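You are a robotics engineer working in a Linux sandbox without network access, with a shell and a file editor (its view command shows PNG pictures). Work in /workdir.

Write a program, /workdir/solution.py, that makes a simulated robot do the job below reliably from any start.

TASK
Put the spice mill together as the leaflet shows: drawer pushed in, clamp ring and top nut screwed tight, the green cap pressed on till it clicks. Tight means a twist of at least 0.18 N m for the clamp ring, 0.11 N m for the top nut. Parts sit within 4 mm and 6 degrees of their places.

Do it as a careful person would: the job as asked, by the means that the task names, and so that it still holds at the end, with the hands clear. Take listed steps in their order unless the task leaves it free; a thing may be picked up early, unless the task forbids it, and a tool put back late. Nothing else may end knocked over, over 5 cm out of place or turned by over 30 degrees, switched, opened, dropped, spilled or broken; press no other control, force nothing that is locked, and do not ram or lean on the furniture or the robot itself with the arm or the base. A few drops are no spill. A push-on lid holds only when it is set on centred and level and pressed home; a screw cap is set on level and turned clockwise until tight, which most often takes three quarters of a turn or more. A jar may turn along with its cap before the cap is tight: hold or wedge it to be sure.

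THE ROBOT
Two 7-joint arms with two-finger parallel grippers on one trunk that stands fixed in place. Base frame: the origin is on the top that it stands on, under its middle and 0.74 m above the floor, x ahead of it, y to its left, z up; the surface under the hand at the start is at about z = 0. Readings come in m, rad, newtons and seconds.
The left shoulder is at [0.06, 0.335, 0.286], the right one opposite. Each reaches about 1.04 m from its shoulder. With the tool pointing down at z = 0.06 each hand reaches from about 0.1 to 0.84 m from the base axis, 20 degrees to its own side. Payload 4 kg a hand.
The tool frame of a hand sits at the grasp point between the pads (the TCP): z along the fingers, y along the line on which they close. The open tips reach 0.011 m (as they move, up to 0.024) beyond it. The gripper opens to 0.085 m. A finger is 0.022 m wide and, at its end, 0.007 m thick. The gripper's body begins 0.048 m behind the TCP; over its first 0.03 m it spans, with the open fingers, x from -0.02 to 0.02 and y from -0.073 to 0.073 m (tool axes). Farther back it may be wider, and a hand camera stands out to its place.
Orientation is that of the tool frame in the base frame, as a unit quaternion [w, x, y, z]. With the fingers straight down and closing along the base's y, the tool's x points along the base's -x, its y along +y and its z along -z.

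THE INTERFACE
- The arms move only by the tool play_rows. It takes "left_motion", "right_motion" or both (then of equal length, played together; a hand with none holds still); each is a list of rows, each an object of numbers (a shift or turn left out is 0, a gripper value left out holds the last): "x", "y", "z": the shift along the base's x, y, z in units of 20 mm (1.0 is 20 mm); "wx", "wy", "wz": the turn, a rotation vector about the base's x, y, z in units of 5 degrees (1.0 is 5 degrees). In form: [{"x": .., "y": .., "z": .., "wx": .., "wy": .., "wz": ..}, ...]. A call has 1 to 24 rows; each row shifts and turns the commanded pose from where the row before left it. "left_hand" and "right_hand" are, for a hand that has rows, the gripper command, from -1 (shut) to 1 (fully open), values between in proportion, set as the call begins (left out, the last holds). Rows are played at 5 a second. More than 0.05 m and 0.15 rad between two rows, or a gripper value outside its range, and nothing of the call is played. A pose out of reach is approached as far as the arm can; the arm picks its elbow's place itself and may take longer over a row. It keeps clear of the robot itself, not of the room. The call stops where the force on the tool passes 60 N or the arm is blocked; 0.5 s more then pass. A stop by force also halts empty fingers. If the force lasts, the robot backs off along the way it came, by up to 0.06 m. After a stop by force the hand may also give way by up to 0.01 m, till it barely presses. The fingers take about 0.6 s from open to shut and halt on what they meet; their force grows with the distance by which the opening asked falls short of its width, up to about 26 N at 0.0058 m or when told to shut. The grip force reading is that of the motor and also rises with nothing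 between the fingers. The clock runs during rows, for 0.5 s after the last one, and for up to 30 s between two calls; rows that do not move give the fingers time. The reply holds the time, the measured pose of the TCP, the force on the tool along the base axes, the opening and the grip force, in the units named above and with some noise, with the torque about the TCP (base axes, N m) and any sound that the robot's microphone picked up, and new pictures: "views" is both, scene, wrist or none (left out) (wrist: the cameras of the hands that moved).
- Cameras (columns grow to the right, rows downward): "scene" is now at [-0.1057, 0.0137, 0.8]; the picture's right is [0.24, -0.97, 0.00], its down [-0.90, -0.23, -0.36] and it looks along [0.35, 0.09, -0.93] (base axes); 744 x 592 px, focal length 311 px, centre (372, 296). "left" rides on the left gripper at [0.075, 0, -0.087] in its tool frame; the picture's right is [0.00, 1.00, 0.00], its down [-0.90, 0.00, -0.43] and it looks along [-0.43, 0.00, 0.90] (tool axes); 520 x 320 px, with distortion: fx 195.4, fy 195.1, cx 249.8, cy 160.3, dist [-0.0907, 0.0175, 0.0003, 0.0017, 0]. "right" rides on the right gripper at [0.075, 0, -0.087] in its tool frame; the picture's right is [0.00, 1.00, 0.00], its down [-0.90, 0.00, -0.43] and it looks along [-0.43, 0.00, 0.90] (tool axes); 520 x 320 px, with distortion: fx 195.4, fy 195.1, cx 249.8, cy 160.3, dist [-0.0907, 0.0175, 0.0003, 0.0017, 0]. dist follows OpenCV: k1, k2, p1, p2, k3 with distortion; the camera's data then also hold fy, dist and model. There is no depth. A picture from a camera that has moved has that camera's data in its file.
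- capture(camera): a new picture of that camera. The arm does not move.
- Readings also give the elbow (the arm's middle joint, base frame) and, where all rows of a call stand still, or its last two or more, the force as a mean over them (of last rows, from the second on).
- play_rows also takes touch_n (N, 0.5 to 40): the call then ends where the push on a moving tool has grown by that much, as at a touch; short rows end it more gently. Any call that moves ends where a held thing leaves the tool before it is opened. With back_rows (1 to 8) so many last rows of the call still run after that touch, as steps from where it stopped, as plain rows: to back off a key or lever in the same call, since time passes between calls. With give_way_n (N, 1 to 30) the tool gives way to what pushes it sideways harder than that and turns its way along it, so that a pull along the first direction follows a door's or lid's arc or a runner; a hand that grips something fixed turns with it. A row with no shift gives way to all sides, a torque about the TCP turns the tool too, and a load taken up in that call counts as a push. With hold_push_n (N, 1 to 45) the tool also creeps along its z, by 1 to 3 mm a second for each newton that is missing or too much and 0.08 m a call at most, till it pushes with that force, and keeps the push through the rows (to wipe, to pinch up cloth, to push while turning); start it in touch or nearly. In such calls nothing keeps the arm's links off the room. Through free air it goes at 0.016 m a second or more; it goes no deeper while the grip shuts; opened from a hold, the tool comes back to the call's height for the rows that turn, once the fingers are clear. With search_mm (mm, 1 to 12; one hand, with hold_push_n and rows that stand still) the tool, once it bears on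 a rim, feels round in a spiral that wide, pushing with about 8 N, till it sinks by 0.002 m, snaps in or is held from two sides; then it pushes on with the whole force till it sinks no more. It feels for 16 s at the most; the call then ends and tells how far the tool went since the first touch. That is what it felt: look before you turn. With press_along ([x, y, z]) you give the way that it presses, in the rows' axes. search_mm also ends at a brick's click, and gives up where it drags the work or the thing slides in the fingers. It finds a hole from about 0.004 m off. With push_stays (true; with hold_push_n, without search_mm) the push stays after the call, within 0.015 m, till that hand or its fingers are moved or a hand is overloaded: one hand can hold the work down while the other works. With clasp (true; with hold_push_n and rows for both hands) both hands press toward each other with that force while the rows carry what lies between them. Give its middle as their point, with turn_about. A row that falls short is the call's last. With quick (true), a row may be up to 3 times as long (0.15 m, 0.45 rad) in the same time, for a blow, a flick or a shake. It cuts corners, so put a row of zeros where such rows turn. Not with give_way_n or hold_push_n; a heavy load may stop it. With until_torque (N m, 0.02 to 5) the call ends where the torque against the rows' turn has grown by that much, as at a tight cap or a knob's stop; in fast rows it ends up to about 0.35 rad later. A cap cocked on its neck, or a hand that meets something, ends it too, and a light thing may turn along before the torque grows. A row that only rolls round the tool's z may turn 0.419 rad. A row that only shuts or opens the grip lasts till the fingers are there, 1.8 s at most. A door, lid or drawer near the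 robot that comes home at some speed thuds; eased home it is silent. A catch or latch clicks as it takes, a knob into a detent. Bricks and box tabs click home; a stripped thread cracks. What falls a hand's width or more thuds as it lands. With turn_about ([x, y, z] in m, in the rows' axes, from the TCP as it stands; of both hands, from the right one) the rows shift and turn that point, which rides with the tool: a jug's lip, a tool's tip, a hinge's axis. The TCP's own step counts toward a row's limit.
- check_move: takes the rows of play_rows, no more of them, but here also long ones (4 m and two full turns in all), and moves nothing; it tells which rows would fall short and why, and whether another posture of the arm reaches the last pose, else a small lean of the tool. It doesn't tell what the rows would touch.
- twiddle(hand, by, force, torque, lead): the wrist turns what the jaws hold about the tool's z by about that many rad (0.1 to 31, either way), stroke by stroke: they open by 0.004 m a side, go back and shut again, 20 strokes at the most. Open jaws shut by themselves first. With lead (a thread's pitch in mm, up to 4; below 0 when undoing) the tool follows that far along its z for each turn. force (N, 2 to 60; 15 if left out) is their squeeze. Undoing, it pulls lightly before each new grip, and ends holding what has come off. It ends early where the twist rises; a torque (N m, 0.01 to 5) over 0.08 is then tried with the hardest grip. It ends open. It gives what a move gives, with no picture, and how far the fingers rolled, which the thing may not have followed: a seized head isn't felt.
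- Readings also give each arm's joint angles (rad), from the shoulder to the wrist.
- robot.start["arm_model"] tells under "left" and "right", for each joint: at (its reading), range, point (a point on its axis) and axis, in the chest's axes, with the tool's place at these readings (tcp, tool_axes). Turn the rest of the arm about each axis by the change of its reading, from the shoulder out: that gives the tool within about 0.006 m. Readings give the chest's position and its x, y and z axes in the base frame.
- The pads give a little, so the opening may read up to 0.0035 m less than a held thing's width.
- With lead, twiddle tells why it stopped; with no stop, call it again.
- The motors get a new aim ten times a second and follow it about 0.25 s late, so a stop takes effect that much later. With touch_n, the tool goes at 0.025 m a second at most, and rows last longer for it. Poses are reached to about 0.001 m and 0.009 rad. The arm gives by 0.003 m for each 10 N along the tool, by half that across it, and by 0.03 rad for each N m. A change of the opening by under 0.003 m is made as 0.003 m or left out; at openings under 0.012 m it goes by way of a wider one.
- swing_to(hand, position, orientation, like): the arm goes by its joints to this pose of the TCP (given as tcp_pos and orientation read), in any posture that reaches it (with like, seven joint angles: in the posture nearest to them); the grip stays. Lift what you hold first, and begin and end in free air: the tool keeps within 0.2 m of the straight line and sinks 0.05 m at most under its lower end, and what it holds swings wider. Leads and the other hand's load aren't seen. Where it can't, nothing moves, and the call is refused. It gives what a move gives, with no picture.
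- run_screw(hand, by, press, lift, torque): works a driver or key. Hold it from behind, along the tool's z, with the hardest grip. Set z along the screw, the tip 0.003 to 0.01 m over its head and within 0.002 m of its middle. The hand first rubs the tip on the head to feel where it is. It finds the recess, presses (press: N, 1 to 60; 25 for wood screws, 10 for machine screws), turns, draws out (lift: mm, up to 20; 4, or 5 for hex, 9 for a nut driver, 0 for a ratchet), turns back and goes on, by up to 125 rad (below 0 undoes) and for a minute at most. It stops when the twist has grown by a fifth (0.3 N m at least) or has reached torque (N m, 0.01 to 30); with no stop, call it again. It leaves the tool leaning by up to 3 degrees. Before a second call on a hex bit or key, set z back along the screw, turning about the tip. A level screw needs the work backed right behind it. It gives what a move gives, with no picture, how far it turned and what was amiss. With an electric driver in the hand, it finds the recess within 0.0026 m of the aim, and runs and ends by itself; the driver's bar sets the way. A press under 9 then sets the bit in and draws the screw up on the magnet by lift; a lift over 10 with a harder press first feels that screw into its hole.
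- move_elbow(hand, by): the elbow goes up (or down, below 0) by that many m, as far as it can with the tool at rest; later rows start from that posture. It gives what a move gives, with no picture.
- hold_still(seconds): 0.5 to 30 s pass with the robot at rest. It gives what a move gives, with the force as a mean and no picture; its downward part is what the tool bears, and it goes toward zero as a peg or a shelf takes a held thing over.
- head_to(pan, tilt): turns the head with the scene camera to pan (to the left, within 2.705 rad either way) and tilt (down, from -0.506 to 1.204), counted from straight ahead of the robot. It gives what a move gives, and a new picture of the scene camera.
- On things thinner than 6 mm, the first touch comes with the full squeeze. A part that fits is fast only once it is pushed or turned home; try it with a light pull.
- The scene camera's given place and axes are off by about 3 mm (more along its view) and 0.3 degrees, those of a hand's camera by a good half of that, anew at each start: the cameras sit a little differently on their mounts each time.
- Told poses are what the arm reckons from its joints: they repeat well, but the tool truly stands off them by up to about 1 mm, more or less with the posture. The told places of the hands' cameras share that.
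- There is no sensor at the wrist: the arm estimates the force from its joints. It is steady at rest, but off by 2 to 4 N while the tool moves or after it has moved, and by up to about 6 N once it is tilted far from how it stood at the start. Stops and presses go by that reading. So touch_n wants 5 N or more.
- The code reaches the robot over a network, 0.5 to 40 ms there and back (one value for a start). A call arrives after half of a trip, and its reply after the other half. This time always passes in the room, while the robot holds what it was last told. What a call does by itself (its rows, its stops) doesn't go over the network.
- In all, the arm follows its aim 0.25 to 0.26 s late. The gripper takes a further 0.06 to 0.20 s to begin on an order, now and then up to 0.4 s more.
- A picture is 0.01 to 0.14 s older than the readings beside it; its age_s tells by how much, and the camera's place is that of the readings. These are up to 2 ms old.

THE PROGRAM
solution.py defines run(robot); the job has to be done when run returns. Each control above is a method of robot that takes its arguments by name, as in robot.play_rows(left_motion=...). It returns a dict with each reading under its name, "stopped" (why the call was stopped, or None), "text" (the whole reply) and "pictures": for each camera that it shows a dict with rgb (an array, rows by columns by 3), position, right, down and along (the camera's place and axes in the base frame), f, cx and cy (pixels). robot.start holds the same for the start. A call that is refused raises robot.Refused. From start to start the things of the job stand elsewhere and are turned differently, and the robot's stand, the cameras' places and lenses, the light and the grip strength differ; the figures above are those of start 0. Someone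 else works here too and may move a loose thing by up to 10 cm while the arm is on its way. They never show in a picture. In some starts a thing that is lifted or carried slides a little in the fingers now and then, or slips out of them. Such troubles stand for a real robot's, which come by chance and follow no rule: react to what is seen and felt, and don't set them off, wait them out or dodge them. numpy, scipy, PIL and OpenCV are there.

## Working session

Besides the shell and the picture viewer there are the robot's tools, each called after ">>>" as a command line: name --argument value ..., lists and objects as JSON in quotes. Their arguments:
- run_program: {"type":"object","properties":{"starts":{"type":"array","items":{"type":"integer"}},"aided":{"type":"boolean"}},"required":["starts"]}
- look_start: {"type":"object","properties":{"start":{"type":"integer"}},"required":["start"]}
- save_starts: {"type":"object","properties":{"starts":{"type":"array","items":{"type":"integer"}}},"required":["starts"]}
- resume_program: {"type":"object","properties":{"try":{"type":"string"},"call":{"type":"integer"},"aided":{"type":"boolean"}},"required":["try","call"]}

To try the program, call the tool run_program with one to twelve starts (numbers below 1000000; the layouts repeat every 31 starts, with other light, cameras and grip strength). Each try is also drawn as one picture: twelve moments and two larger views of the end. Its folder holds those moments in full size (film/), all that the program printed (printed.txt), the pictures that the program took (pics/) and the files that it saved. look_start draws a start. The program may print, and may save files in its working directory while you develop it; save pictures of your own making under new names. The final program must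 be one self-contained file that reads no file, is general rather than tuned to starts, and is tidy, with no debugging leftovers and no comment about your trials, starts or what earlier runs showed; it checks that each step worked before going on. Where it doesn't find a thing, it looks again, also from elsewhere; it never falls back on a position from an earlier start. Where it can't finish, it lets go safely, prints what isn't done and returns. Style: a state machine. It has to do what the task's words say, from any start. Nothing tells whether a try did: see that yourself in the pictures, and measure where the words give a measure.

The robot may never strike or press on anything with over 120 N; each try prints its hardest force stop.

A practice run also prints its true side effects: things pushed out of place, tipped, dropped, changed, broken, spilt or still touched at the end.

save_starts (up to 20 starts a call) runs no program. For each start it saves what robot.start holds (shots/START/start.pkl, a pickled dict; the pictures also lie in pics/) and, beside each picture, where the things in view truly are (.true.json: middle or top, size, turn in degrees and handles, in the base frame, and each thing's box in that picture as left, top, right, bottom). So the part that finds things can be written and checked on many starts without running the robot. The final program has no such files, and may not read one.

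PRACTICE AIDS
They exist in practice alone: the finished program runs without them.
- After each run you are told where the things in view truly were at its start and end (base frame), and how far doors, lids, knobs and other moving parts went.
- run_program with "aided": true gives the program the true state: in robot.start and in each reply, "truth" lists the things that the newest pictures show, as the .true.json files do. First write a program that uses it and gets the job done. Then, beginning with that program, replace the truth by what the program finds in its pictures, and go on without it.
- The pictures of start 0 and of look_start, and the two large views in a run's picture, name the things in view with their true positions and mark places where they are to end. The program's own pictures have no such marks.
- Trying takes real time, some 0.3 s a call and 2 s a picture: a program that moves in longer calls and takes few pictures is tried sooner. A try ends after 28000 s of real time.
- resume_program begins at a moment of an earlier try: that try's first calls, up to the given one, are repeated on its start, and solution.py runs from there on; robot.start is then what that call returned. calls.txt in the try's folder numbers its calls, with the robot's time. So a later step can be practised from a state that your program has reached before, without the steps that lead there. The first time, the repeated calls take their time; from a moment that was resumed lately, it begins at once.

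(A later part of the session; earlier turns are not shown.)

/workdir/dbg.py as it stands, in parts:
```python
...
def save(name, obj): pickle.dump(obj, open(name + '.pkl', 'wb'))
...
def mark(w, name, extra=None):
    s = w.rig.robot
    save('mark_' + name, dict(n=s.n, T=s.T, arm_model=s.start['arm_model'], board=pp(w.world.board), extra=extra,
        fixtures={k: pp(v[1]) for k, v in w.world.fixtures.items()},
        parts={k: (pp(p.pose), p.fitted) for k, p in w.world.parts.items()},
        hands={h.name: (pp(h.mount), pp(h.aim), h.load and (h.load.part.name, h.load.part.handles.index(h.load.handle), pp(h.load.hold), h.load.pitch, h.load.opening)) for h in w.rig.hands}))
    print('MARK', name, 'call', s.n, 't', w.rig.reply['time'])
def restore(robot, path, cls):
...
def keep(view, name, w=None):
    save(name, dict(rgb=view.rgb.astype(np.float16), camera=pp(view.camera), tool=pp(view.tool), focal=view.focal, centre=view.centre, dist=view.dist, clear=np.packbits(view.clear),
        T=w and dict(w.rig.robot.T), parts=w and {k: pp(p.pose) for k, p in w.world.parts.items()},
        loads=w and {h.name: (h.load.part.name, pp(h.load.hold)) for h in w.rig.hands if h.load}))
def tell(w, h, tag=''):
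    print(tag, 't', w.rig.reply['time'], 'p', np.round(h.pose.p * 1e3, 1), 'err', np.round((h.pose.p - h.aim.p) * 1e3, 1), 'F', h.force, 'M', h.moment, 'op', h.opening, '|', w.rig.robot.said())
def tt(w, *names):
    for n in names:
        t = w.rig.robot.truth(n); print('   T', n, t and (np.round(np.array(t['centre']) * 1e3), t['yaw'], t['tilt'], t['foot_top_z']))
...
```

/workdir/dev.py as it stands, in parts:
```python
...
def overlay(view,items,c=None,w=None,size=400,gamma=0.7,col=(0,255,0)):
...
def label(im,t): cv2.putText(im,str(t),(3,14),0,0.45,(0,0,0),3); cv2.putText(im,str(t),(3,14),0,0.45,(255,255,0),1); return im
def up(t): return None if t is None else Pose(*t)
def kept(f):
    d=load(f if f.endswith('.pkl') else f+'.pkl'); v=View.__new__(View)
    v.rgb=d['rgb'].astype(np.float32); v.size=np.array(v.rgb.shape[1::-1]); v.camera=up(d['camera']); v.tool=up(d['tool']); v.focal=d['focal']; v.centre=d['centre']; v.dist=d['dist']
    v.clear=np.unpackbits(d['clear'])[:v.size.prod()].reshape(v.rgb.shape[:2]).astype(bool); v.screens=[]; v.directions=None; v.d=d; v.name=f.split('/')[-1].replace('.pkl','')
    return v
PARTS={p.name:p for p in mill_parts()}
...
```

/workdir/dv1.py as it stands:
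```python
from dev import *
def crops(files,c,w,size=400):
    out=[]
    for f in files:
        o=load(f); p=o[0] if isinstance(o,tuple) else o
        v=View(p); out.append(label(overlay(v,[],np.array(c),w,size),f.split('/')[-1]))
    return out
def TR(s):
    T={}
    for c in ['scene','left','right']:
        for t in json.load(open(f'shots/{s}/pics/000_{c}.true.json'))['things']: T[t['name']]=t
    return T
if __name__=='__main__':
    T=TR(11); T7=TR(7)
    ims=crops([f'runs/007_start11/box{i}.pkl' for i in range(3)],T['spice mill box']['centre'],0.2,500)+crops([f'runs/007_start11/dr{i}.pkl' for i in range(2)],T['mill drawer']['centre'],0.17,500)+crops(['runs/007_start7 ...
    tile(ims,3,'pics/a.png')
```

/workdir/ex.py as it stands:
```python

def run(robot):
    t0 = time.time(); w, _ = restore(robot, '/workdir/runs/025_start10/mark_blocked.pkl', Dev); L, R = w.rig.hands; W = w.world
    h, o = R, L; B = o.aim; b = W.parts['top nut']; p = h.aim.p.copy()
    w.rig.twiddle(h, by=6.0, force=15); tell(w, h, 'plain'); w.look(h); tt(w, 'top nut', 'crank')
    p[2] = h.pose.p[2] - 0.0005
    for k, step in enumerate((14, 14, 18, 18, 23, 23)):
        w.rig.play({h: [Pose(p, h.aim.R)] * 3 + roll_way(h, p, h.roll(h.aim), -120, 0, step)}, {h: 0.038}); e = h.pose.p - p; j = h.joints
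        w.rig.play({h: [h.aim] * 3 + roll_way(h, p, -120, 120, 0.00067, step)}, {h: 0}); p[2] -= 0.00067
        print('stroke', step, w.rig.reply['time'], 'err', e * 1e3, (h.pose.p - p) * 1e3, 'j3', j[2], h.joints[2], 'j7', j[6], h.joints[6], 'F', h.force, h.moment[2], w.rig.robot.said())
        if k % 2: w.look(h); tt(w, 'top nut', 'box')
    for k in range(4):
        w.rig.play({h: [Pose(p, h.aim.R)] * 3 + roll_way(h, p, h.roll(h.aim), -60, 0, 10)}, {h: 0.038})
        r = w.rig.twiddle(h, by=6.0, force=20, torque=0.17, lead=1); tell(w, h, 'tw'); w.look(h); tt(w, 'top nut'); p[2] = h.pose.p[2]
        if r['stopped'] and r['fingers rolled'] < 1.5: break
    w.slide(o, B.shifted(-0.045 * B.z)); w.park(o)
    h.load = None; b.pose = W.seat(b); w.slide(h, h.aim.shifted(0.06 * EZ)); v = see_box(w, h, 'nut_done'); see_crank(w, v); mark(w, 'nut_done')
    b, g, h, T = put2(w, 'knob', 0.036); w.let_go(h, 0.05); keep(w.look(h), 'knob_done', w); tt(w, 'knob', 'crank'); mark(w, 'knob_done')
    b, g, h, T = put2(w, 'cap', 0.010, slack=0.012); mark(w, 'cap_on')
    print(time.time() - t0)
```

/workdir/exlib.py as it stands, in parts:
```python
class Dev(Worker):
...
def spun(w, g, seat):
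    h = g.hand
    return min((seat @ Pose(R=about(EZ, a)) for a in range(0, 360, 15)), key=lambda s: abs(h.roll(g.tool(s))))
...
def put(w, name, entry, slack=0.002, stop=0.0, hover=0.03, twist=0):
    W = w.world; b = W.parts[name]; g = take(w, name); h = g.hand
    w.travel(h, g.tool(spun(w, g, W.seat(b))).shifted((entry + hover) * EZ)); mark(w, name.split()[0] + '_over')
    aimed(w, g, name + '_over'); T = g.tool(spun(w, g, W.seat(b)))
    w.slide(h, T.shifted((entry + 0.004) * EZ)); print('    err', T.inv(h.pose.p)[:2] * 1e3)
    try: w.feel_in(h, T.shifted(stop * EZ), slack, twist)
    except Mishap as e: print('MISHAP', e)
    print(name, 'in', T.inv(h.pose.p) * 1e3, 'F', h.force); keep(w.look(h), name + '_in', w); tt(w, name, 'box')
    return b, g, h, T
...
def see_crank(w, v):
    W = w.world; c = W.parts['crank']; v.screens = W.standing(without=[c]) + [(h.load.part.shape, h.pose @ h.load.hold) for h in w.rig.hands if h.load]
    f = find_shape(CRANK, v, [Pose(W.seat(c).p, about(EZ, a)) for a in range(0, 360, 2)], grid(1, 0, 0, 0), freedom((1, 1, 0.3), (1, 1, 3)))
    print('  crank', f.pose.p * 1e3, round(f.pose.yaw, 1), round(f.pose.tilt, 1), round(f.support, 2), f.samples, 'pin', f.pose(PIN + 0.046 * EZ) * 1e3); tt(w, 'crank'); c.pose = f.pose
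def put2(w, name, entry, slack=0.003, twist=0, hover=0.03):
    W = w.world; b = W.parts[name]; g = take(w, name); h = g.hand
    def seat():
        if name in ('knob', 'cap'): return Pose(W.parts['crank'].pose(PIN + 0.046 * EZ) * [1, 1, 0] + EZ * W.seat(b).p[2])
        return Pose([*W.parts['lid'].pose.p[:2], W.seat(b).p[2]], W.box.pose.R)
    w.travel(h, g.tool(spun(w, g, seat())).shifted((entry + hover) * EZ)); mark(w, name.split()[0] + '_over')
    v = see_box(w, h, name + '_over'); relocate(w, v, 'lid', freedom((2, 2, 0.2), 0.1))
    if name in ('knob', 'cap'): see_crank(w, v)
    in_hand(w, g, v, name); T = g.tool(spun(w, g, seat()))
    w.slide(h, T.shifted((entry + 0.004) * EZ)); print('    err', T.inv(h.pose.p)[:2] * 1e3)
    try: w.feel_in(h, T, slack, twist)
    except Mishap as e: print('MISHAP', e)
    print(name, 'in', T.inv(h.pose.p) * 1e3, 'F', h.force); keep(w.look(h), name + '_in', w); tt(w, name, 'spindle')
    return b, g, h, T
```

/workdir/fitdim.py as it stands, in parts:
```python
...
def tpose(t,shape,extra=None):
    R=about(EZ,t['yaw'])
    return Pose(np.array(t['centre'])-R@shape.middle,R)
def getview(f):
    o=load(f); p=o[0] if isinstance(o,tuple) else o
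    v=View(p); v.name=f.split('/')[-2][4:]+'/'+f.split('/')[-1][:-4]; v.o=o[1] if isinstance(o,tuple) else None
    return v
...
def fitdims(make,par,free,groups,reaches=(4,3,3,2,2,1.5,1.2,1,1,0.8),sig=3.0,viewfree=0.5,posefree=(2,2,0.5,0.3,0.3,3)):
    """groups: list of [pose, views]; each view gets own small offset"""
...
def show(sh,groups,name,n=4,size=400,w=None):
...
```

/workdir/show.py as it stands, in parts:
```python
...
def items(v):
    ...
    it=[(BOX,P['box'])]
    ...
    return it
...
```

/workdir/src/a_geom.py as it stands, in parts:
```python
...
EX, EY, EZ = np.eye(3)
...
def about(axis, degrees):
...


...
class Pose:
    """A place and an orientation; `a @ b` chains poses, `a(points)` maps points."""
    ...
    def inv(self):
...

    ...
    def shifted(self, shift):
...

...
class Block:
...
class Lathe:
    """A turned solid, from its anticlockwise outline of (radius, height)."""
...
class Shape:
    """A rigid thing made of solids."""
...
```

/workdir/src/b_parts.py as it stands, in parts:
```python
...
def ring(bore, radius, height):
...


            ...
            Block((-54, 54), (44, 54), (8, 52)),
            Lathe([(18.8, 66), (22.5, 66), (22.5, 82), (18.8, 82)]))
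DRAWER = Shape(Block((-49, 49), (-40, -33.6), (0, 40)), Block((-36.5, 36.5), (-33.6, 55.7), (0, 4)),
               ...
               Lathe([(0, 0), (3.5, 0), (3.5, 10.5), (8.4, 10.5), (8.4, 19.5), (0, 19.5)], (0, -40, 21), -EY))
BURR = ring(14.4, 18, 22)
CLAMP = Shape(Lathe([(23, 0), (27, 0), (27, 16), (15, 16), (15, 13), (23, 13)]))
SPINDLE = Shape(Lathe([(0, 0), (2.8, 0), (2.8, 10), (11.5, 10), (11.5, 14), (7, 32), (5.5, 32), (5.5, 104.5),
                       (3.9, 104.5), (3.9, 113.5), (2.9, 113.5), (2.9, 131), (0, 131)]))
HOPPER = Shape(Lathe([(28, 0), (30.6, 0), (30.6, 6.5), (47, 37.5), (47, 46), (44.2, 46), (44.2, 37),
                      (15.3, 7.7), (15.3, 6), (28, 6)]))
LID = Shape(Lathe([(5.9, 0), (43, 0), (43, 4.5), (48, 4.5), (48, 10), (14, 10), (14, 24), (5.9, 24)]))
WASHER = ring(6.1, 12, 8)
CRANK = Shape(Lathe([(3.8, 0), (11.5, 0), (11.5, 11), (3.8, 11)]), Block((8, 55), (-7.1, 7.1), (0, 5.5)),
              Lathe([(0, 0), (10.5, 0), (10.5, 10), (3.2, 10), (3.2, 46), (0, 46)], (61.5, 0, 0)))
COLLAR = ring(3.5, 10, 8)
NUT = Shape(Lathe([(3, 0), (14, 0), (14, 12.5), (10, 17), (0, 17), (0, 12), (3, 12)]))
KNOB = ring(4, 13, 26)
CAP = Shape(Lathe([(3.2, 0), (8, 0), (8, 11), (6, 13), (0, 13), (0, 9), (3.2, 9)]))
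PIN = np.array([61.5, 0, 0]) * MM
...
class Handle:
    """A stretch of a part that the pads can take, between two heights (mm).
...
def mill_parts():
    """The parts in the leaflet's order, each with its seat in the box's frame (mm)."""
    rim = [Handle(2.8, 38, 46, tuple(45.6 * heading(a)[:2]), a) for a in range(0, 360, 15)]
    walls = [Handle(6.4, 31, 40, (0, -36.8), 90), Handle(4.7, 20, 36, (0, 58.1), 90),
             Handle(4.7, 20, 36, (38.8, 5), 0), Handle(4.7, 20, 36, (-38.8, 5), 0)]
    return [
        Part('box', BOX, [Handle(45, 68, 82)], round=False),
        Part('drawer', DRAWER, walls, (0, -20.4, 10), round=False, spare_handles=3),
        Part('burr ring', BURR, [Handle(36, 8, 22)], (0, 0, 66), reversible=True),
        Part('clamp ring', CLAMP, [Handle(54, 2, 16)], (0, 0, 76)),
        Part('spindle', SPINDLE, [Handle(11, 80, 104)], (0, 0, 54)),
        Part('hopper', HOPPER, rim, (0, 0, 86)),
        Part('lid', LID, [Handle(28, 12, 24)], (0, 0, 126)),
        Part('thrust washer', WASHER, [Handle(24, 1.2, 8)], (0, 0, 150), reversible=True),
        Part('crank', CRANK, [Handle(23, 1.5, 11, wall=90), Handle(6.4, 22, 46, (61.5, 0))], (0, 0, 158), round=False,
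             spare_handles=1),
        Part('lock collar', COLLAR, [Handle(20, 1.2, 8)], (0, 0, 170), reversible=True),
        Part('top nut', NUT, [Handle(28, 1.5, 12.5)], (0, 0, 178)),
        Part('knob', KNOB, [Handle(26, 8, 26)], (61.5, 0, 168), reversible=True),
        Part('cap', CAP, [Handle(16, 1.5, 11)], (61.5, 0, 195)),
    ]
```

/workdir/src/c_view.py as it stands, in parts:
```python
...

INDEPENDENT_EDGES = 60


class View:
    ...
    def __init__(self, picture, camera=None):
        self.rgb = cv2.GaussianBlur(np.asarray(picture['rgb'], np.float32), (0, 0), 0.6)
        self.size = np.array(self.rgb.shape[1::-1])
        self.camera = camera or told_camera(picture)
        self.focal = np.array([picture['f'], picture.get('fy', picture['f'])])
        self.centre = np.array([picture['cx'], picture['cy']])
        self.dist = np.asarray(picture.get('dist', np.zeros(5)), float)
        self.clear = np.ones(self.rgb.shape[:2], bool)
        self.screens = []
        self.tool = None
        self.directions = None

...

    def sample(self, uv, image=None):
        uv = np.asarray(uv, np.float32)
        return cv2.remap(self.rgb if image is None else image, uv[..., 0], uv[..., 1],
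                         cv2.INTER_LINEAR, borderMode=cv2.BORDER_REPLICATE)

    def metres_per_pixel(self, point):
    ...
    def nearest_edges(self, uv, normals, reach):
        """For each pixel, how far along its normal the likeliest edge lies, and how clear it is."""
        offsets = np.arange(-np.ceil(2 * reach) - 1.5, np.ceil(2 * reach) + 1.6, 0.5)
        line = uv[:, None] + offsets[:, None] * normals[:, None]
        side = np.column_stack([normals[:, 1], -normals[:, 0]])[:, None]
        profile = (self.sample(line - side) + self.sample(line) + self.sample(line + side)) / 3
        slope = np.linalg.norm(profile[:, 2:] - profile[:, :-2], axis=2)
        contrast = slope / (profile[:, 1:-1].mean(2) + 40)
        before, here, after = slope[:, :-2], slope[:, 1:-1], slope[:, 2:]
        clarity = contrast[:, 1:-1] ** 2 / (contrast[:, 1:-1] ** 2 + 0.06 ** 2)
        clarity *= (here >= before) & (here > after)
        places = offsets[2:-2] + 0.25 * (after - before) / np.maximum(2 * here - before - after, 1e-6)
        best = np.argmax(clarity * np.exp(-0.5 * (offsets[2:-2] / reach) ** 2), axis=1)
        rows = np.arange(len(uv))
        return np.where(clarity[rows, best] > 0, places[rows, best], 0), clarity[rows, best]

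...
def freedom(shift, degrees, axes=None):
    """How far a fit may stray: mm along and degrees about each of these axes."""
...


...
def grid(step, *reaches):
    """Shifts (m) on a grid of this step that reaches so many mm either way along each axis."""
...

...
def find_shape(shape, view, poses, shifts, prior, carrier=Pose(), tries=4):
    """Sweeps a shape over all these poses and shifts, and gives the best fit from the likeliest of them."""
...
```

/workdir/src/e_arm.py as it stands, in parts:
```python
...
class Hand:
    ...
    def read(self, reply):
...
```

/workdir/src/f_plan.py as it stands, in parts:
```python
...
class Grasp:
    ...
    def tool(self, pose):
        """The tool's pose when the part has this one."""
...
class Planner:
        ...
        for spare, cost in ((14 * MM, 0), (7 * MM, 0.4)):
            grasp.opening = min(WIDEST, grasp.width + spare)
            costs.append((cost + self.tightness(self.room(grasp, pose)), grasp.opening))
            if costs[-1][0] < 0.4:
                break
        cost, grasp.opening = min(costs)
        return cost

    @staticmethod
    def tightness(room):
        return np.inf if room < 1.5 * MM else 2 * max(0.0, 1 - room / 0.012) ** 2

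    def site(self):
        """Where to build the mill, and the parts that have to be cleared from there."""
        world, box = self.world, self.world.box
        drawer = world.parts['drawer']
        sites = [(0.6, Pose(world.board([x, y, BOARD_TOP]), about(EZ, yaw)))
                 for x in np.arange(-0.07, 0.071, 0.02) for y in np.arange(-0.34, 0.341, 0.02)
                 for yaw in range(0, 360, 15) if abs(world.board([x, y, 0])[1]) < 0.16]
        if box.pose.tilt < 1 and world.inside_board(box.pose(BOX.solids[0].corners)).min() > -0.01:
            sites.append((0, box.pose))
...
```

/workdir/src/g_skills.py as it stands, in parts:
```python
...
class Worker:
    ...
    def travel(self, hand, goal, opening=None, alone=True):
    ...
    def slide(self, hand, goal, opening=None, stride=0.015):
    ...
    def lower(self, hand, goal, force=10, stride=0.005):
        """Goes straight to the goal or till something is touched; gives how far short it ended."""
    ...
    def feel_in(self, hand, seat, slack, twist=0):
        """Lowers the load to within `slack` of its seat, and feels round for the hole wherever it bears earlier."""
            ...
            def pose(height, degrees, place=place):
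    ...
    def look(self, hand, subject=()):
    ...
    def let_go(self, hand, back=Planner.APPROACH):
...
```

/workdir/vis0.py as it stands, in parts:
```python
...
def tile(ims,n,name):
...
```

View /workdir/pics/t.png

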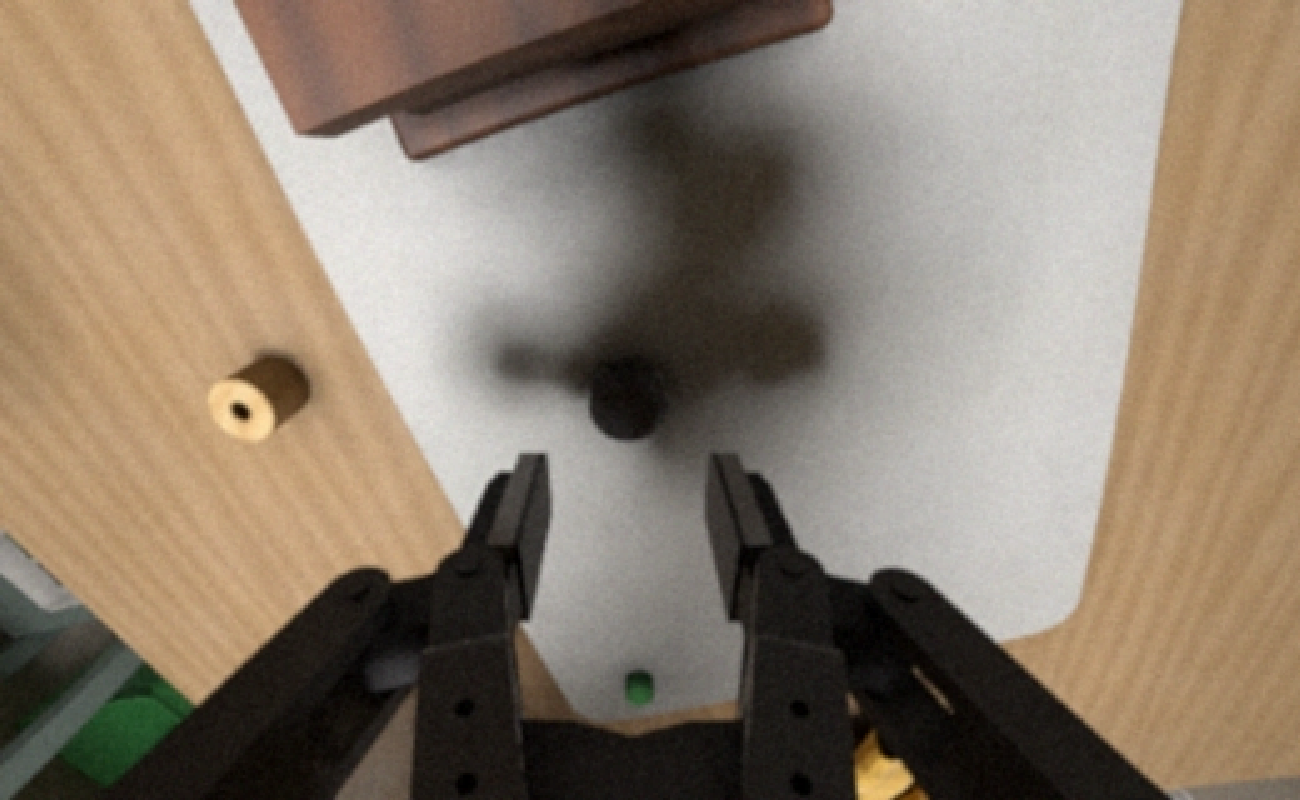

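```bash
cd /workdir; python3 - <<'E'
s=open('src/c_view.py').read()
s=s.replace('''INDEPENDENT_EDGES = 60
''','''INDEPENDENT_EDGES = 60
GAMMA = 2.2
''')
s=s.replace('''        self.rgb = cv2.GaussianBlur(np.asarray(picture['rgb'], np.float32), (0, 0), 0.6)
''','''        self.light = cv2.GaussianBlur(np.asarray(picture['rgb'], np.float32) ** GAMMA, (0, 0), 0.6)
        self.rgb = self.light ** (1 / GAMMA)
''')
s=s.replace('''    def sample(self, uv, image=None):
        uv = np.asarray(uv, np.float32)
        return cv2.remap(self.rgb if image is None else image, uv[..., 0], uv[..., 1],
                         cv2.INTER_LINEAR, borderMode=cv2.BORDER_REPLICATE)
''','''    @staticmethod
    def sample(image, uv):
        uv = np.asarray(uv, np.float32)
        return cv2.remap(image, uv[..., 0], uv[..., 1], cv2.INTER_LINEAR, borderMode=cv2.BORDER_REPLICATE)
''')
s=s.replace('''        profile = (self.sample(line - side) + self.sample(line) + self.sample(line + side)) / 3
        slope = np.linalg.norm(profile[:, 2:] - profile[:, :-2], axis=2)
        contrast = slope / (profile[:, 1:-1].mean(2) + 40)
''','''        light = sum(self.sample(self.light, line + k * side) for k in (-1, 0, 1)) / 3
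        tone = light ** (1 / GAMMA)
        slope = np.linalg.norm(light[:, 2:] - light[:, :-2], axis=2)
        contrast = np.linalg.norm(tone[:, 2:] - tone[:, :-2], axis=2) / (tone[:, 1:-1].mean(2) + 40)
''')
open('src/c_view.py','w').write(s)
s=open('dev.py').read()
s=s.replace("v.size=np.array(v.rgb.shape[1::-1]);","v.light=v.rgb**GAMMA; v.size=np.array(v.rgb.shape[1::-1]);")
open('dev.py','w').write(s)
E
cat > t.py <<'E'
from fitdim import *
import dev
T0=TR(0); T11=TR(11); T7=TR(7)
def mk(bore,radius,height): return ring(bore,radius,height)
for gam in (1.0,1.6,2.2):
    dev.GAMMA=gam; print('gamma',gam)
    for name,par,T,run,k in (('thrust washer',dict(bore=6.1,radius=12,height=8),T0,'005_start0','washer'),('lock collar',dict(bore=3.8,radius=10,height=8),T0,'005_start0','collar'),('burr ring',dict(bore=14.4,radius=18,height=22),T0,'005_start0','burr'),('burr ring',dict(bore=14.4,radius=18,height=22),T11,'006_start11','burr')):
        vs=[getview(f'runs/{run}/{k}{i}.pkl') for i in range(4)]
        g=[[tpose(T[name],mk(**par)),vs]]
        import io,contextlib
        b=io.StringIO()
        with contextlib.redirect_stdout(b): p,sh=fitdims(mk,par,list(par),g,reaches=(3,2,2,1.5,1.2,1,1,0.8),posefree=(2,2,.3,.1,.1,.1))
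        print('  ',name,b.getvalue().splitlines()[0])
        if gam==2.2 and k!='burr': show(sh,g,f'pics/{k}.png',size=350)
Image.fromarray(np.vstack([np.asarray(Image.open(f'pics/{k}.png')) for k in ('washer','collar')])).save('pics/t.png')
E
python3 t.py
```

```text
gamma 1.0
   thrust washer {'bore': '6.2±0.3', 'radius': '11.6±0.2', 'height': '7.2±0.9'}
   lock collar {'bore': '3.5±0.5', 'radius': '9.8±0.2', 'height': '6.7±1.1'}
   burr ring {'bore': '13.5±0.2', 'radius': '16.9±0.2', 'height': '23.1±0.8'}
   burr ring {'bore': '14.0±0.2', 'radius': '17.2±0.2', 'height': '23.4±0.5'}
gamma 1.6
   thrust washer {'bore': '6.3±0.3', 'radius': '11.7±0.3', 'height': '7.3±1.0'}
   lock collar {'bore': '3.7±0.4', 'radius': '9.7±0.3', 'height': '7.0±1.1'}
   burr ring {'bore': '13.6±0.2', 'radius': '17.0±0.2', 'height': '22.9±0.8'}
   burr ring {'bore': '14.0±0.2', 'radius': '17.3±0.2', 'height': '23.2±0.6'}
gamma 2.2
   thrust washer {'bore': '6.5±0.3', 'radius': '11.7±0.3', 'height': '7.6±1.0'}
   lock collar {'bore': '3.9±0.4', 'radius': '9.9±0.3', 'height': '6.7±1.2'}
   burr ring {'bore': '13.6±0.2', 'radius': '17.0±0.2', 'height': '22.9±0.8'}
   burr ring {'bore': '14.0±0.2', 'radius': '17.3±0.2', 'height': '23.1±0.6'}
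```

View /workdir/pics/t.png

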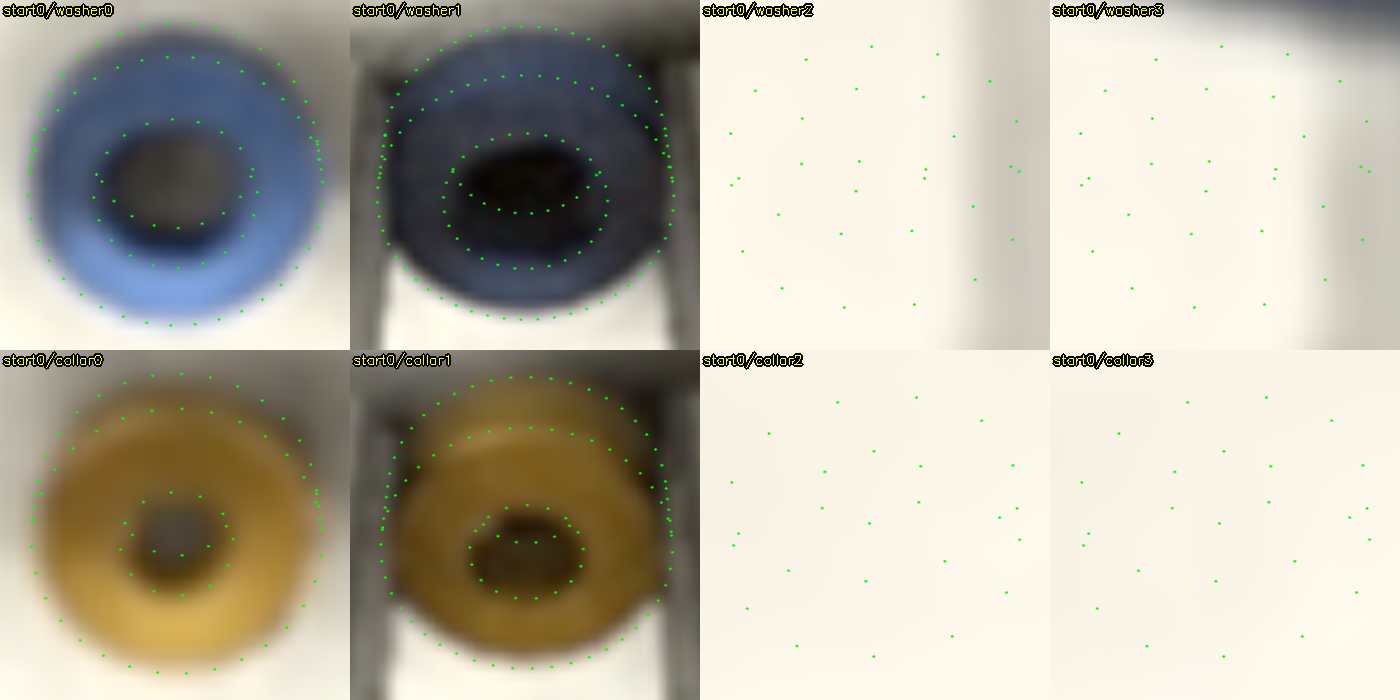

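```bash
cd /workdir; cat > t.py <<'E'
from fitdim import *
import dev
T11=TR(11)
def mk(bore,hub,hh,aw,a0,ah,L,boss,bh,pin,ph):
    return Shape(Lathe([(bore, 0), (hub, 0), (hub, hh), (bore, hh)]), Block((8, 55), (-aw, aw), (a0, ah)),
              Lathe([(0, 0), (boss, 0), (boss, bh), (pin, bh), (pin, ph), (0, ph)], (L, 0, 0)))
par=dict(bore=4,hub=11.3,hh=12,aw=7.1,a0=0,ah=5.5,L=61.5,boss=10,bh=10,pin=3.1,ph=46)
G=[[tpose(T11['mill crank'],CRANK),[getview(f'runs/007_start11/cr{i}.pkl') for i in range(2)]]]
vs=[kept('runs/024_start10/see1_crank'),kept('runs/025_start10/see1_crank')]; G.append([up(vs[0].d['parts']['crank']),vs])
v=kept('runs/025_start10/crank_over'); G.append([v.tool@up(v.d['loads']['left'][1]).shifted([-.001,0,0]),[v]])
v=kept('runs/025_start10/crank_done'); t=v.d['T']['mill crank']; P=Pose([.311,.011,.170],about(EZ,t['yaw'])@about(EY,3)); G.append([P,[v]])
vs=[kept('runs/026_start10/nut_done'),kept('runs/026_start10/knob_over')]
for v in vs: v.screens=[(NUT,Pose([.311,.012,.191])),(COLLAR,Pose([.311,.012,.183]))]
G.append([Pose([.3115,.0127,.170],about(EZ,91)@about(EY,1)),vs])
print(T11['mill crank'])
p,sh=fitdims(mk,par,[k for k in par if k not in('ph',)],G,reaches=(3,2,2,1.5,1.2,1,1,0.8),posefree=(2,2,.3,.5,.5,2),sig=1.5)
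for g in G: print(g[0].p*1e3,g[0].yaw,g[0].tilt,g[0]([p['L']/1e3,0,.046])*1e3)
show(sh,G,'pics/t.png',4,430,0.1)
E
python3 t.py
```

```text
{'name': 'mill crank', 'centre': [0.231, -0.016, 0.035], 'size': [0.083, 0.023, 0.046], 'yaw': -65.0, 'tilt': 0, 'foot_top_z': [0.012, 0.058], 'box': [220, 14, 262, 43]}
{'bore': '4.1±0.2', 'hub': '11.1±0.1', 'hh': '10.7±0.4', 'aw': '7.2±0.1', 'a0': '0.4±0.5', 'ah': '5.0±0.4', 'L': '62.5±0.3', 'boss': '11.1±0.1', 'bh': '10.4±0.3', 'pin': '3.4±0.1'}
pose moved [-1.1   1.39 -0.15] [ 0.22 -0.    0.04]
pose moved [0.58 0.24 0.  ] [0.01 0.   0.18]
pose moved [-0.13 -0.32  0.02] [0.08 0.08 0.08]
pose moved [-1.92 -0.84  0.02] [-0.01  0.01  0.03]
pose moved [ 0.57 -0.89  0.02] [0.02 0.   0.78]
[217.11  12.8   11.85] -64.95662153147055 0.22371490087709436 [243.55 -43.97  57.63]
[ 286.72 -203.39   12.  ] 175.17928926566705 0.0094531699711314 [ 224.48 -198.15   58.  ]
[310.52  11.89 226.92] 135.09813209788638 0.19289163585438945 [266.31  55.83 273.1 ]
[309.08  10.16 170.02] 163.0337203228983 2.9937418368514104 [247.12  29.07 212.69]
[312.07  11.81 170.02] 91.78453083674077 0.9752113974089305 [310.1   75.01 214.95]
```

View /workdir/pics/t.png

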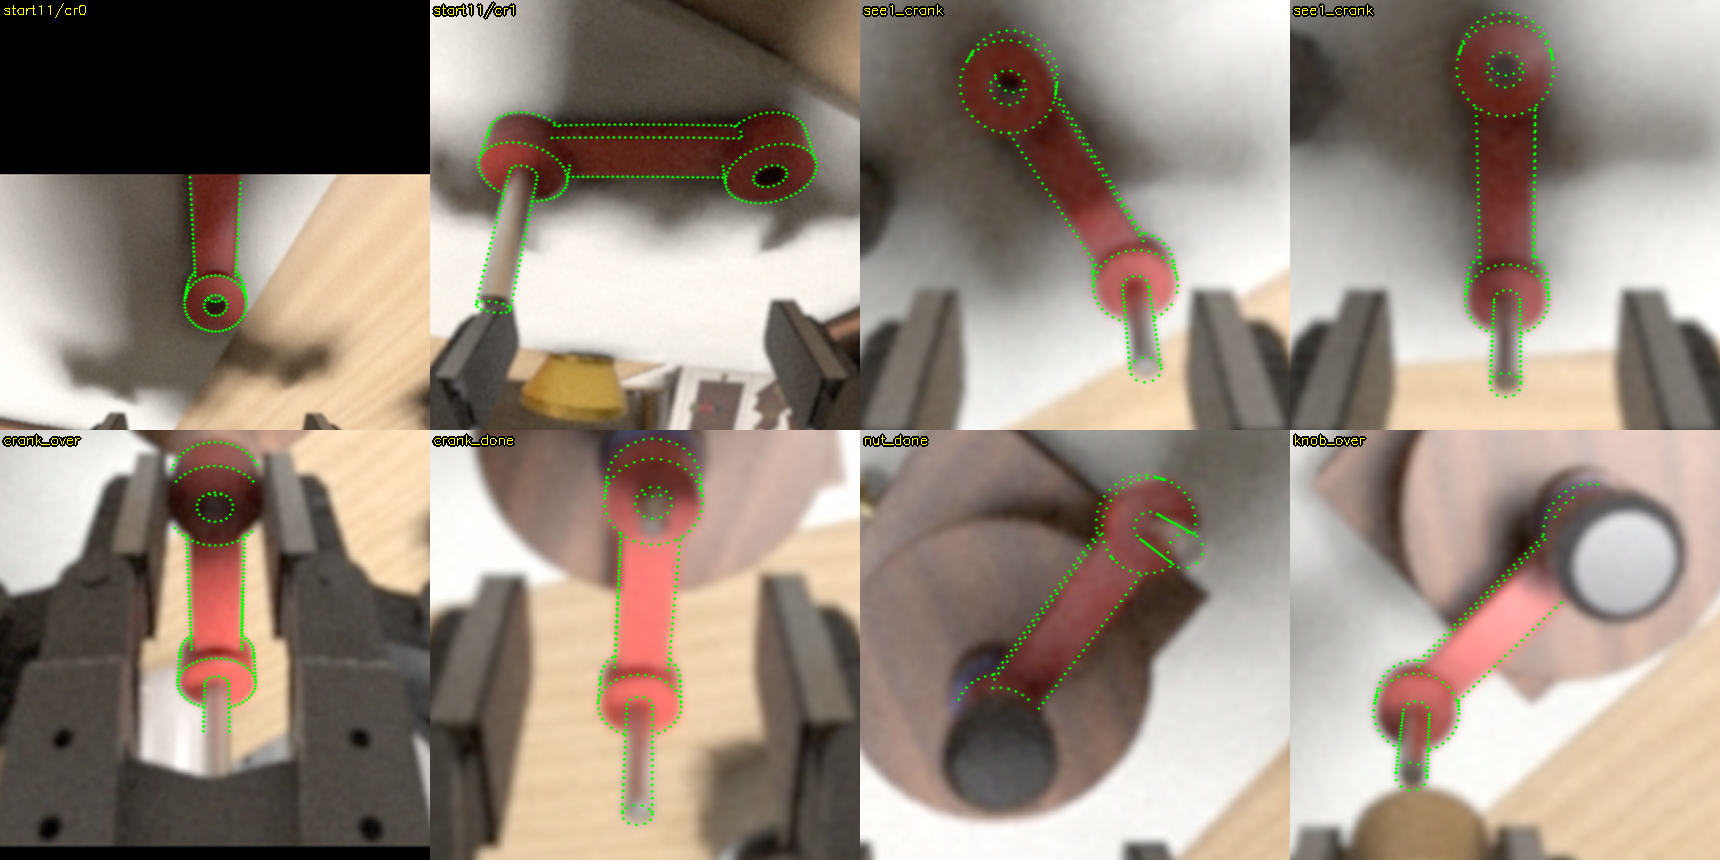

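```bash
cd /workdir; cat > t.py <<'E'
from fitdim import *
import dev
T0=TR(0)
def inh(f):
    v=kept(f); (h,(n,hold)),=v.d['loads'].items(); return [v.tool@up(hold),[v]]
def seen(fs,n):
    vs=[kept(f) for f in fs]; return [up(vs[0].d['parts'][n]),vs]
ims=[]
def go(mk,par,G,w,free=None):
    p,sh=fitdims(mk,par,free or list(par),G,reaches=(3,2,2,1.5,1.2,1,1,0.8),posefree=(1.5,1.5,.2,.1,.1,.1),sig=1.5)
    for g in G:
        for v in g[1]: ims.append(label(overlay(v,[(sh,v.ps)],size=330,w=w),v.name))
def nut(r,r2,h,h2): return Shape(Lathe([(3,0),(r,0),(r,h2),(r2,h),(0,h),(0,12),(3,12)]))
go(nut,dict(r=13.8,r2=12,h=17,h2=14),[seen(['runs/024_start10/see3_top nut','runs/025_start10/see3_top nut'],'top nut'),inh('runs/024_start10/top nut_over'),inh('runs/025_start10/top nut_over'),[Pose([.311,.012,.191]),[kept('runs/026_start10/nut_done'),kept('runs/026_start10/knob_over')]]],0.05)
go(lambda bore,r,h: ring(bore,r,h),dict(bore=4,r=13,h=26),[seen(glob.glob('runs/026_start10/see*knob.pkl'),'knob'),inh('runs/026_start10/knob_over'),inh('runs/026_start10/knob_in')],0.055)
def cap(b,r,r2,h,h2): return Shape(Lathe([(b,0),(r,0),(r,h2),(r2,h),(0,h),(0,9),(b,9)]))
t=T0['knob cap']; 
go(cap,dict(b=3.2,r=8,r2=6.5,h=13,h2=11),[seen(glob.glob('runs/026_start10/see*cap.pkl'),'cap'),inh('runs/026_start10/cap_over'),[Pose([*t['centre'][:2],.013],about(EX,180)),[getview(f'runs/007_start0/cap{i}.pkl') for i in range(2)]]],0.035)
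tile(ims,5,'pics/t.png')
E
python3 t.py 2>&1 | grep -v "pose moved"
```

```text
{'r': '13.8±0.2', 'r2': '13.7±0.2', 'h': '15.4±0.7', 'h2': '15.2±0.7'}
{'bore': '4.3±0.3', 'r': '12.9±0.2', 'h': '25.5±0.7'}
{'b': '3.9±0.7', 'r': '7.8±0.4', 'r2': '6.7±0.7', 'h': '12.9±1.2', 'h2': '11.2±1.1'}
```

View /workdir/pics/t.png

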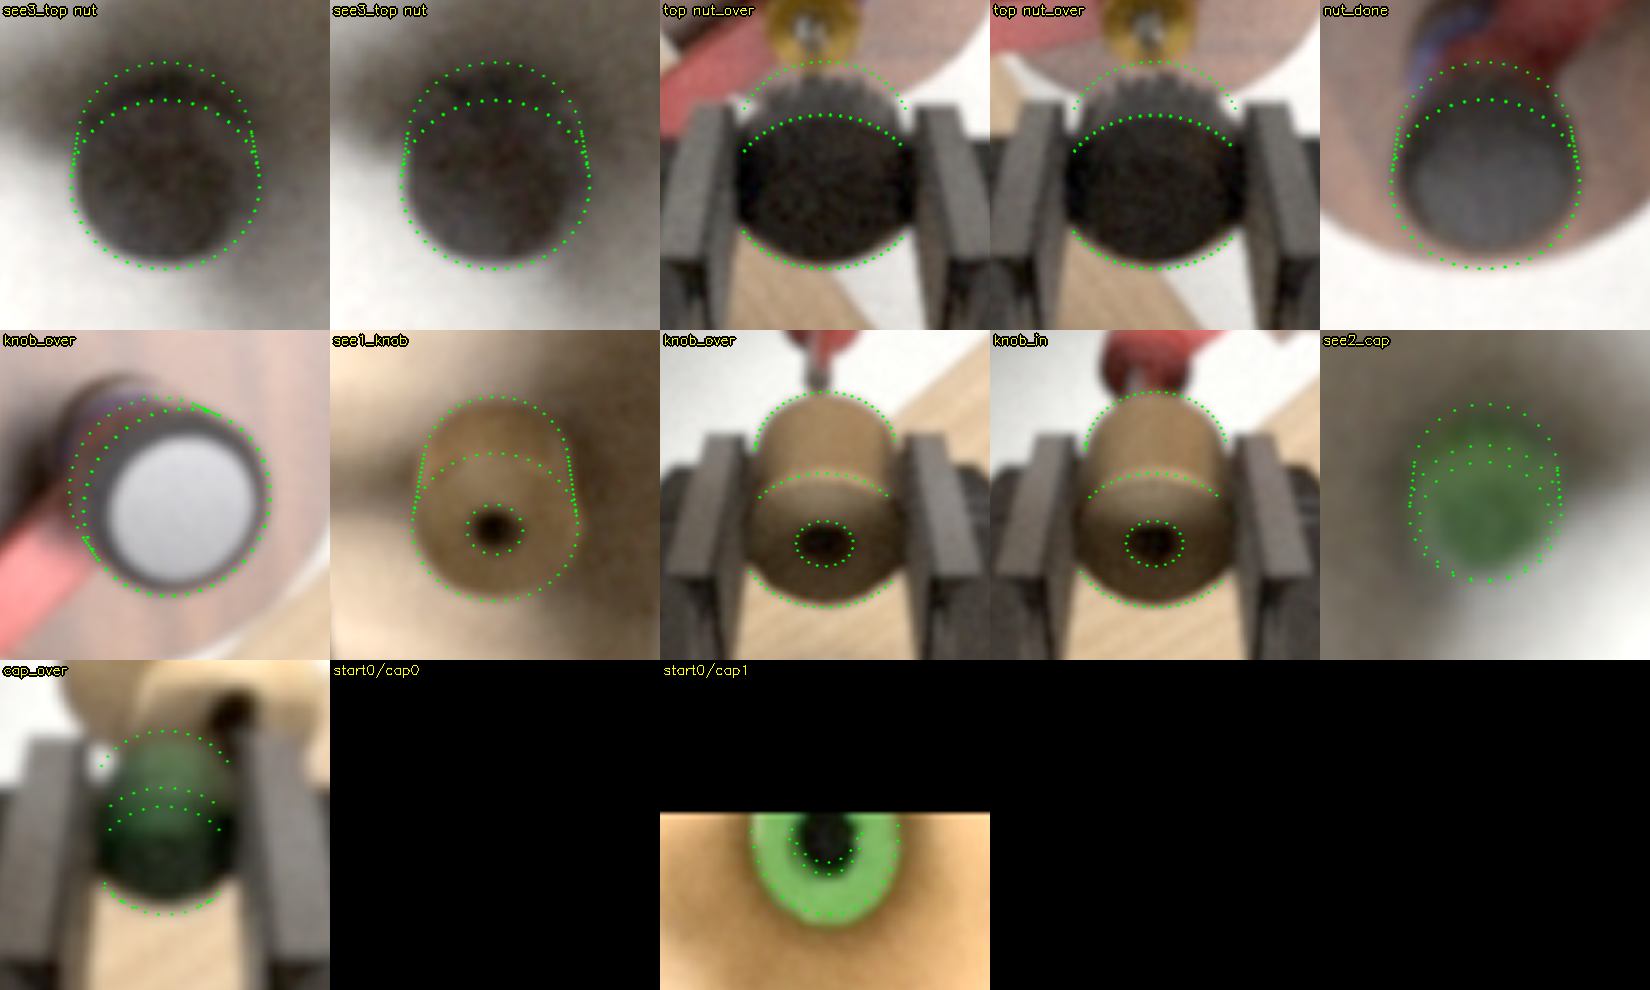

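```bash
cd /workdir; python3 - <<'E'
s=open('src/b_parts.py').read()
def rep(a,b):
    global s
    assert a in s, a
    s=s.replace(a,b)
rep("(22.5, 66), (22.5, 82)","(21.7, 66), (21.7, 82)")
rep("ring(14.4, 18, 22)","ring(14.2, 17.6, 22)")
rep("(15, 16), (15, 13), (23, 13)","(15, 16), (15, 12), (23, 12)")
rep("(5.5, 104.5),\n                       (3.9, 104.5), (3.9, 113.5), (2.9, 113.5), (2.9, 131)","(5.5, 104),\n                       (3.9, 104), (3.9, 117), (3, 117), (3, 131)")
rep("(43, 0), (43, 4.5), (48, 4.5)","(43, 0), (43, 6), (48, 6)")
rep("ring(6.1, 12, 8)","ring(6.4, 11.8, 8)")
rep("""Lathe([(3.8, 0), (11.5, 0), (11.5, 11), (3.8, 11)]), Block((8, 55), (-7.1, 7.1), (0, 5.5)),
              Lathe([(0, 0), (10.5, 0), (10.5, 10), (3.2, 10), (3.2, 46), (0, 46)], (61.5, 0, 0)))""","""Lathe([(4.1, 0), (11.1, 0), (11.1, 11), (4.1, 11)]), Block((8, 55), (-7.1, 7.1), (0, 5.2)),
              Lathe([(0, 0), (11, 0), (11, 10), (3.4, 10), (3.4, 45.5), (0, 45.5)], (62, 0, 0)))""")
rep("ring(3.5, 10, 8)","ring(3.9, 9.9, 8)")
rep("(14, 0), (14, 12.5), (10, 17)","(13.6, 0), (13.6, 15), (11.5, 17)")
rep("ring(4, 13, 26)","ring(4.2, 12.9, 26)")
rep("[(3.2, 0), (8, 0), (8, 11), (6, 13), (0, 13), (0, 9), (3.2, 9)]","[(3.7, 0), (7.9, 0), (7.9, 11.5), (6.5, 13), (0, 13), (0, 9), (3.7, 9)]")
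s=s.replace("61.5","62").replace("(0, 0, 170)","(0, 0, 171)").replace("(0, 0, 178)","(0, 0, 179)").replace("Handle(23, 1.5, 11, wall=90), Handle(6.4, 22","Handle(22.5, 1.5, 11, wall=90), Handle(7, 22").replace("Handle(28, 1.5, 12.5)","Handle(28, 1.5, 15)")
open('src/b_parts.py','w').write(s)
s=open('exlib.py').read()
rep("grid(1, 0, 0, 0), freedom((1, 1, 0.3), (1, 1, 3)))","grid(1.5, 3, 3, 0), freedom((2, 2, 0.3), (0.7, 0.7, 3)))")
rep("PIN + 0.046 * EZ) * 1e3","PIN + 0.0455 * EZ) * 1e3")
open('exlib.py','w').write(s)
E
grep -n "LID =" src/b_parts.py
cat > t.py <<'E'
from dev import *
ims=[]
for f in ['025_start10/nut_done','026_start10/nut_done','026_start10/knob_over']:
    v=kept('runs/'+f); P={k:up(p) for k,p in v.d['parts'].items()}; ax=P['box'].p+[0,0,.158]
    v.screens=[(NUT,Pose(ax+[0,0,.021])),(COLLAR,Pose(ax+[0,0,.013]))]+[(PARTS[n].shape,v.tool@up(hold)) for n,hold in v.d['loads'].values()]
    t=time.time(); r=find_shape(CRANK,v,[Pose(ax,about(EZ,a)) for a in range(0,360,2)],grid(1.5,3,3,0),freedom((2,2,.3),(.7,.7,3)))
    print(f,r.pose.p*1e3,r.pose.yaw,r.pose.tilt,r.support,r.pose(PIN+.0455*EZ)*1e3,time.time()-t,v.d['T']['mill crank'])
    ims.append(label(overlay(v,[(CRANK,r.pose)],r.pose([.05,0,.03]),0.07,520),f))
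tile(ims,3,'pics/t.png')
E
python3 t.py
```

```text
26:LID = Shape(Lathe([(5.9, 0), (43, 0), (43, 6), (48, 6), (48, 10), (14, 10), (14, 24), (5.9, 24)]))
025_start10/nut_done [311.67  13.33 169.9 ] 90.12696714828088 0.17421275644448664 0.7700028165517958 [311.45  75.22 215.55] 0.48459291458129883 {'name': 'mill crank', 'centre': [0.311, 0.044, 0.193], 'size': [0.083, 0.023, 0.046], 'yaw': 90.0, 'tilt': 1, 'foot_top_z': [0.17, 0.217]}
026_start10/nut_done [312.85  12.83 169.97] 91.65573753512042 0.059886143494731585 0.46664093999306583 [311.08  74.85 215.41] 0.48578810691833496 {'name': 'mill crank', 'centre': [0.311, 0.044, 0.193], 'size': [0.083, 0.023, 0.046], 'yaw': 91.0, 'tilt': 1, 'foot_top_z': [0.169, 0.217]}
026_start10/knob_over [309.3   12.48 169.99] 89.44930026761008 0.13512257338169867 0.5615557333643244 [309.9   74.58 215.34] 0.5338685512542725 {'name': 'mill crank', 'centre': [0.311, 0.044, 0.193], 'size': [0.083, 0.023, 0.046], 'yaw': 91.0, 'tilt': 1, 'foot_top_z': [0.169, 0.217]}
```

View /workdir/pics/t.png

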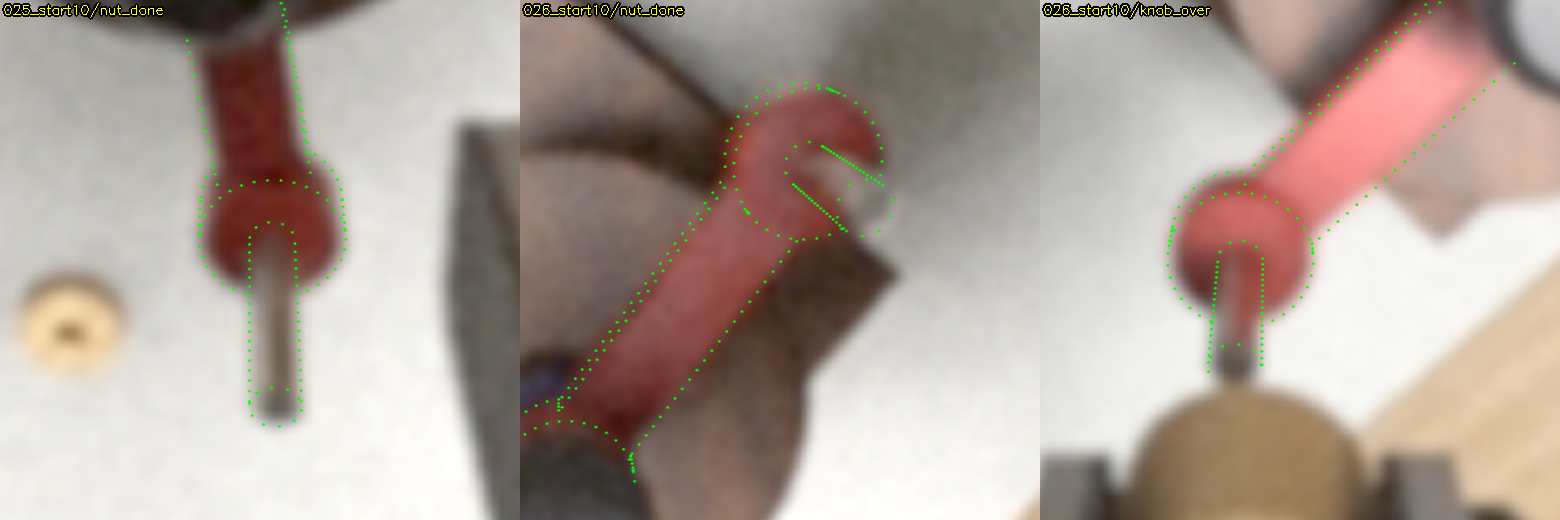

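```bash
cd /workdir; python3 - <<'E'
s=open('exlib.py').read()
a="w.travel(h, g.tool(spun(w, g, seat())).shifted((entry + hover) * EZ)); mark(w, name.split()[0] + '_over')\n    v = see_box"
assert a in s
s=s.replace(a,"T = g.tool(spun(w, g, seat())); w.travel(h, T.shifted((entry + hover) * EZ - 0.035 * T.R[:, 0])); mark(w, name.split()[0] + '_over')\n    v = see_box")
a="""    w.slide(h, T.shifted((entry + 0.004) * EZ)); print('    err', T.inv(h.pose.p)[:2] * 1e3)
    try: w.feel_in(h, T, slack, twist)"""
assert a in s
s=s.replace(a,"    w.slide(h, T.shifted((entry + 0.012) * EZ))\n"+a)
s=s.replace("PIN + 0.046 * EZ) * [1","PIN + 0.0455 * EZ) * [1")
open('exlib.py','w').write(s)
open('ex.py','w').write('''
def run(robot):
    t0 = time.time(); w, _ = restore(robot, '/workdir/runs/026_start10/mark_nut_done.pkl', Dev); L, R = w.rig.hands; W = w.world
    b, g, h, T = put2(w, 'knob', 0.036); w.let_go(h, 0.05); b.pose = W.parts['crank'].pose @ Pose(PIN + 0.01 * EZ); keep(w.look(h), 'knob_done', w); tt(w, 'knob', 'crank'); mark(w, 'knob_done')
    b, g, h, T = put2(w, 'cap', 0.010, slack=0.012); mark(w, 'cap_on')
    for n in (8, 12, 18):
        s = w.lower(h, h.aim.shifted(-0.012 * EZ), n, 0.001); tell(w, h, 'press %d' % n); keep(w.look(h), 'press%d' % n, w); tt(w, 'cap', 'knob', 'crank', 'spindle', 'lid', 'box')
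        if 'click' in open('joints.txt').read(): break
    w.let_go(h, 0.05); keep(w.look(h), 'cap_done', w); tt(w, 'cap', 'knob', 'crank', 'spindle', 'lid', 'hopper', 'box'); mark(w, 'cap_done')
    print(time.time() - t0)
''')
E
./mk
```

```text
(no output)
```

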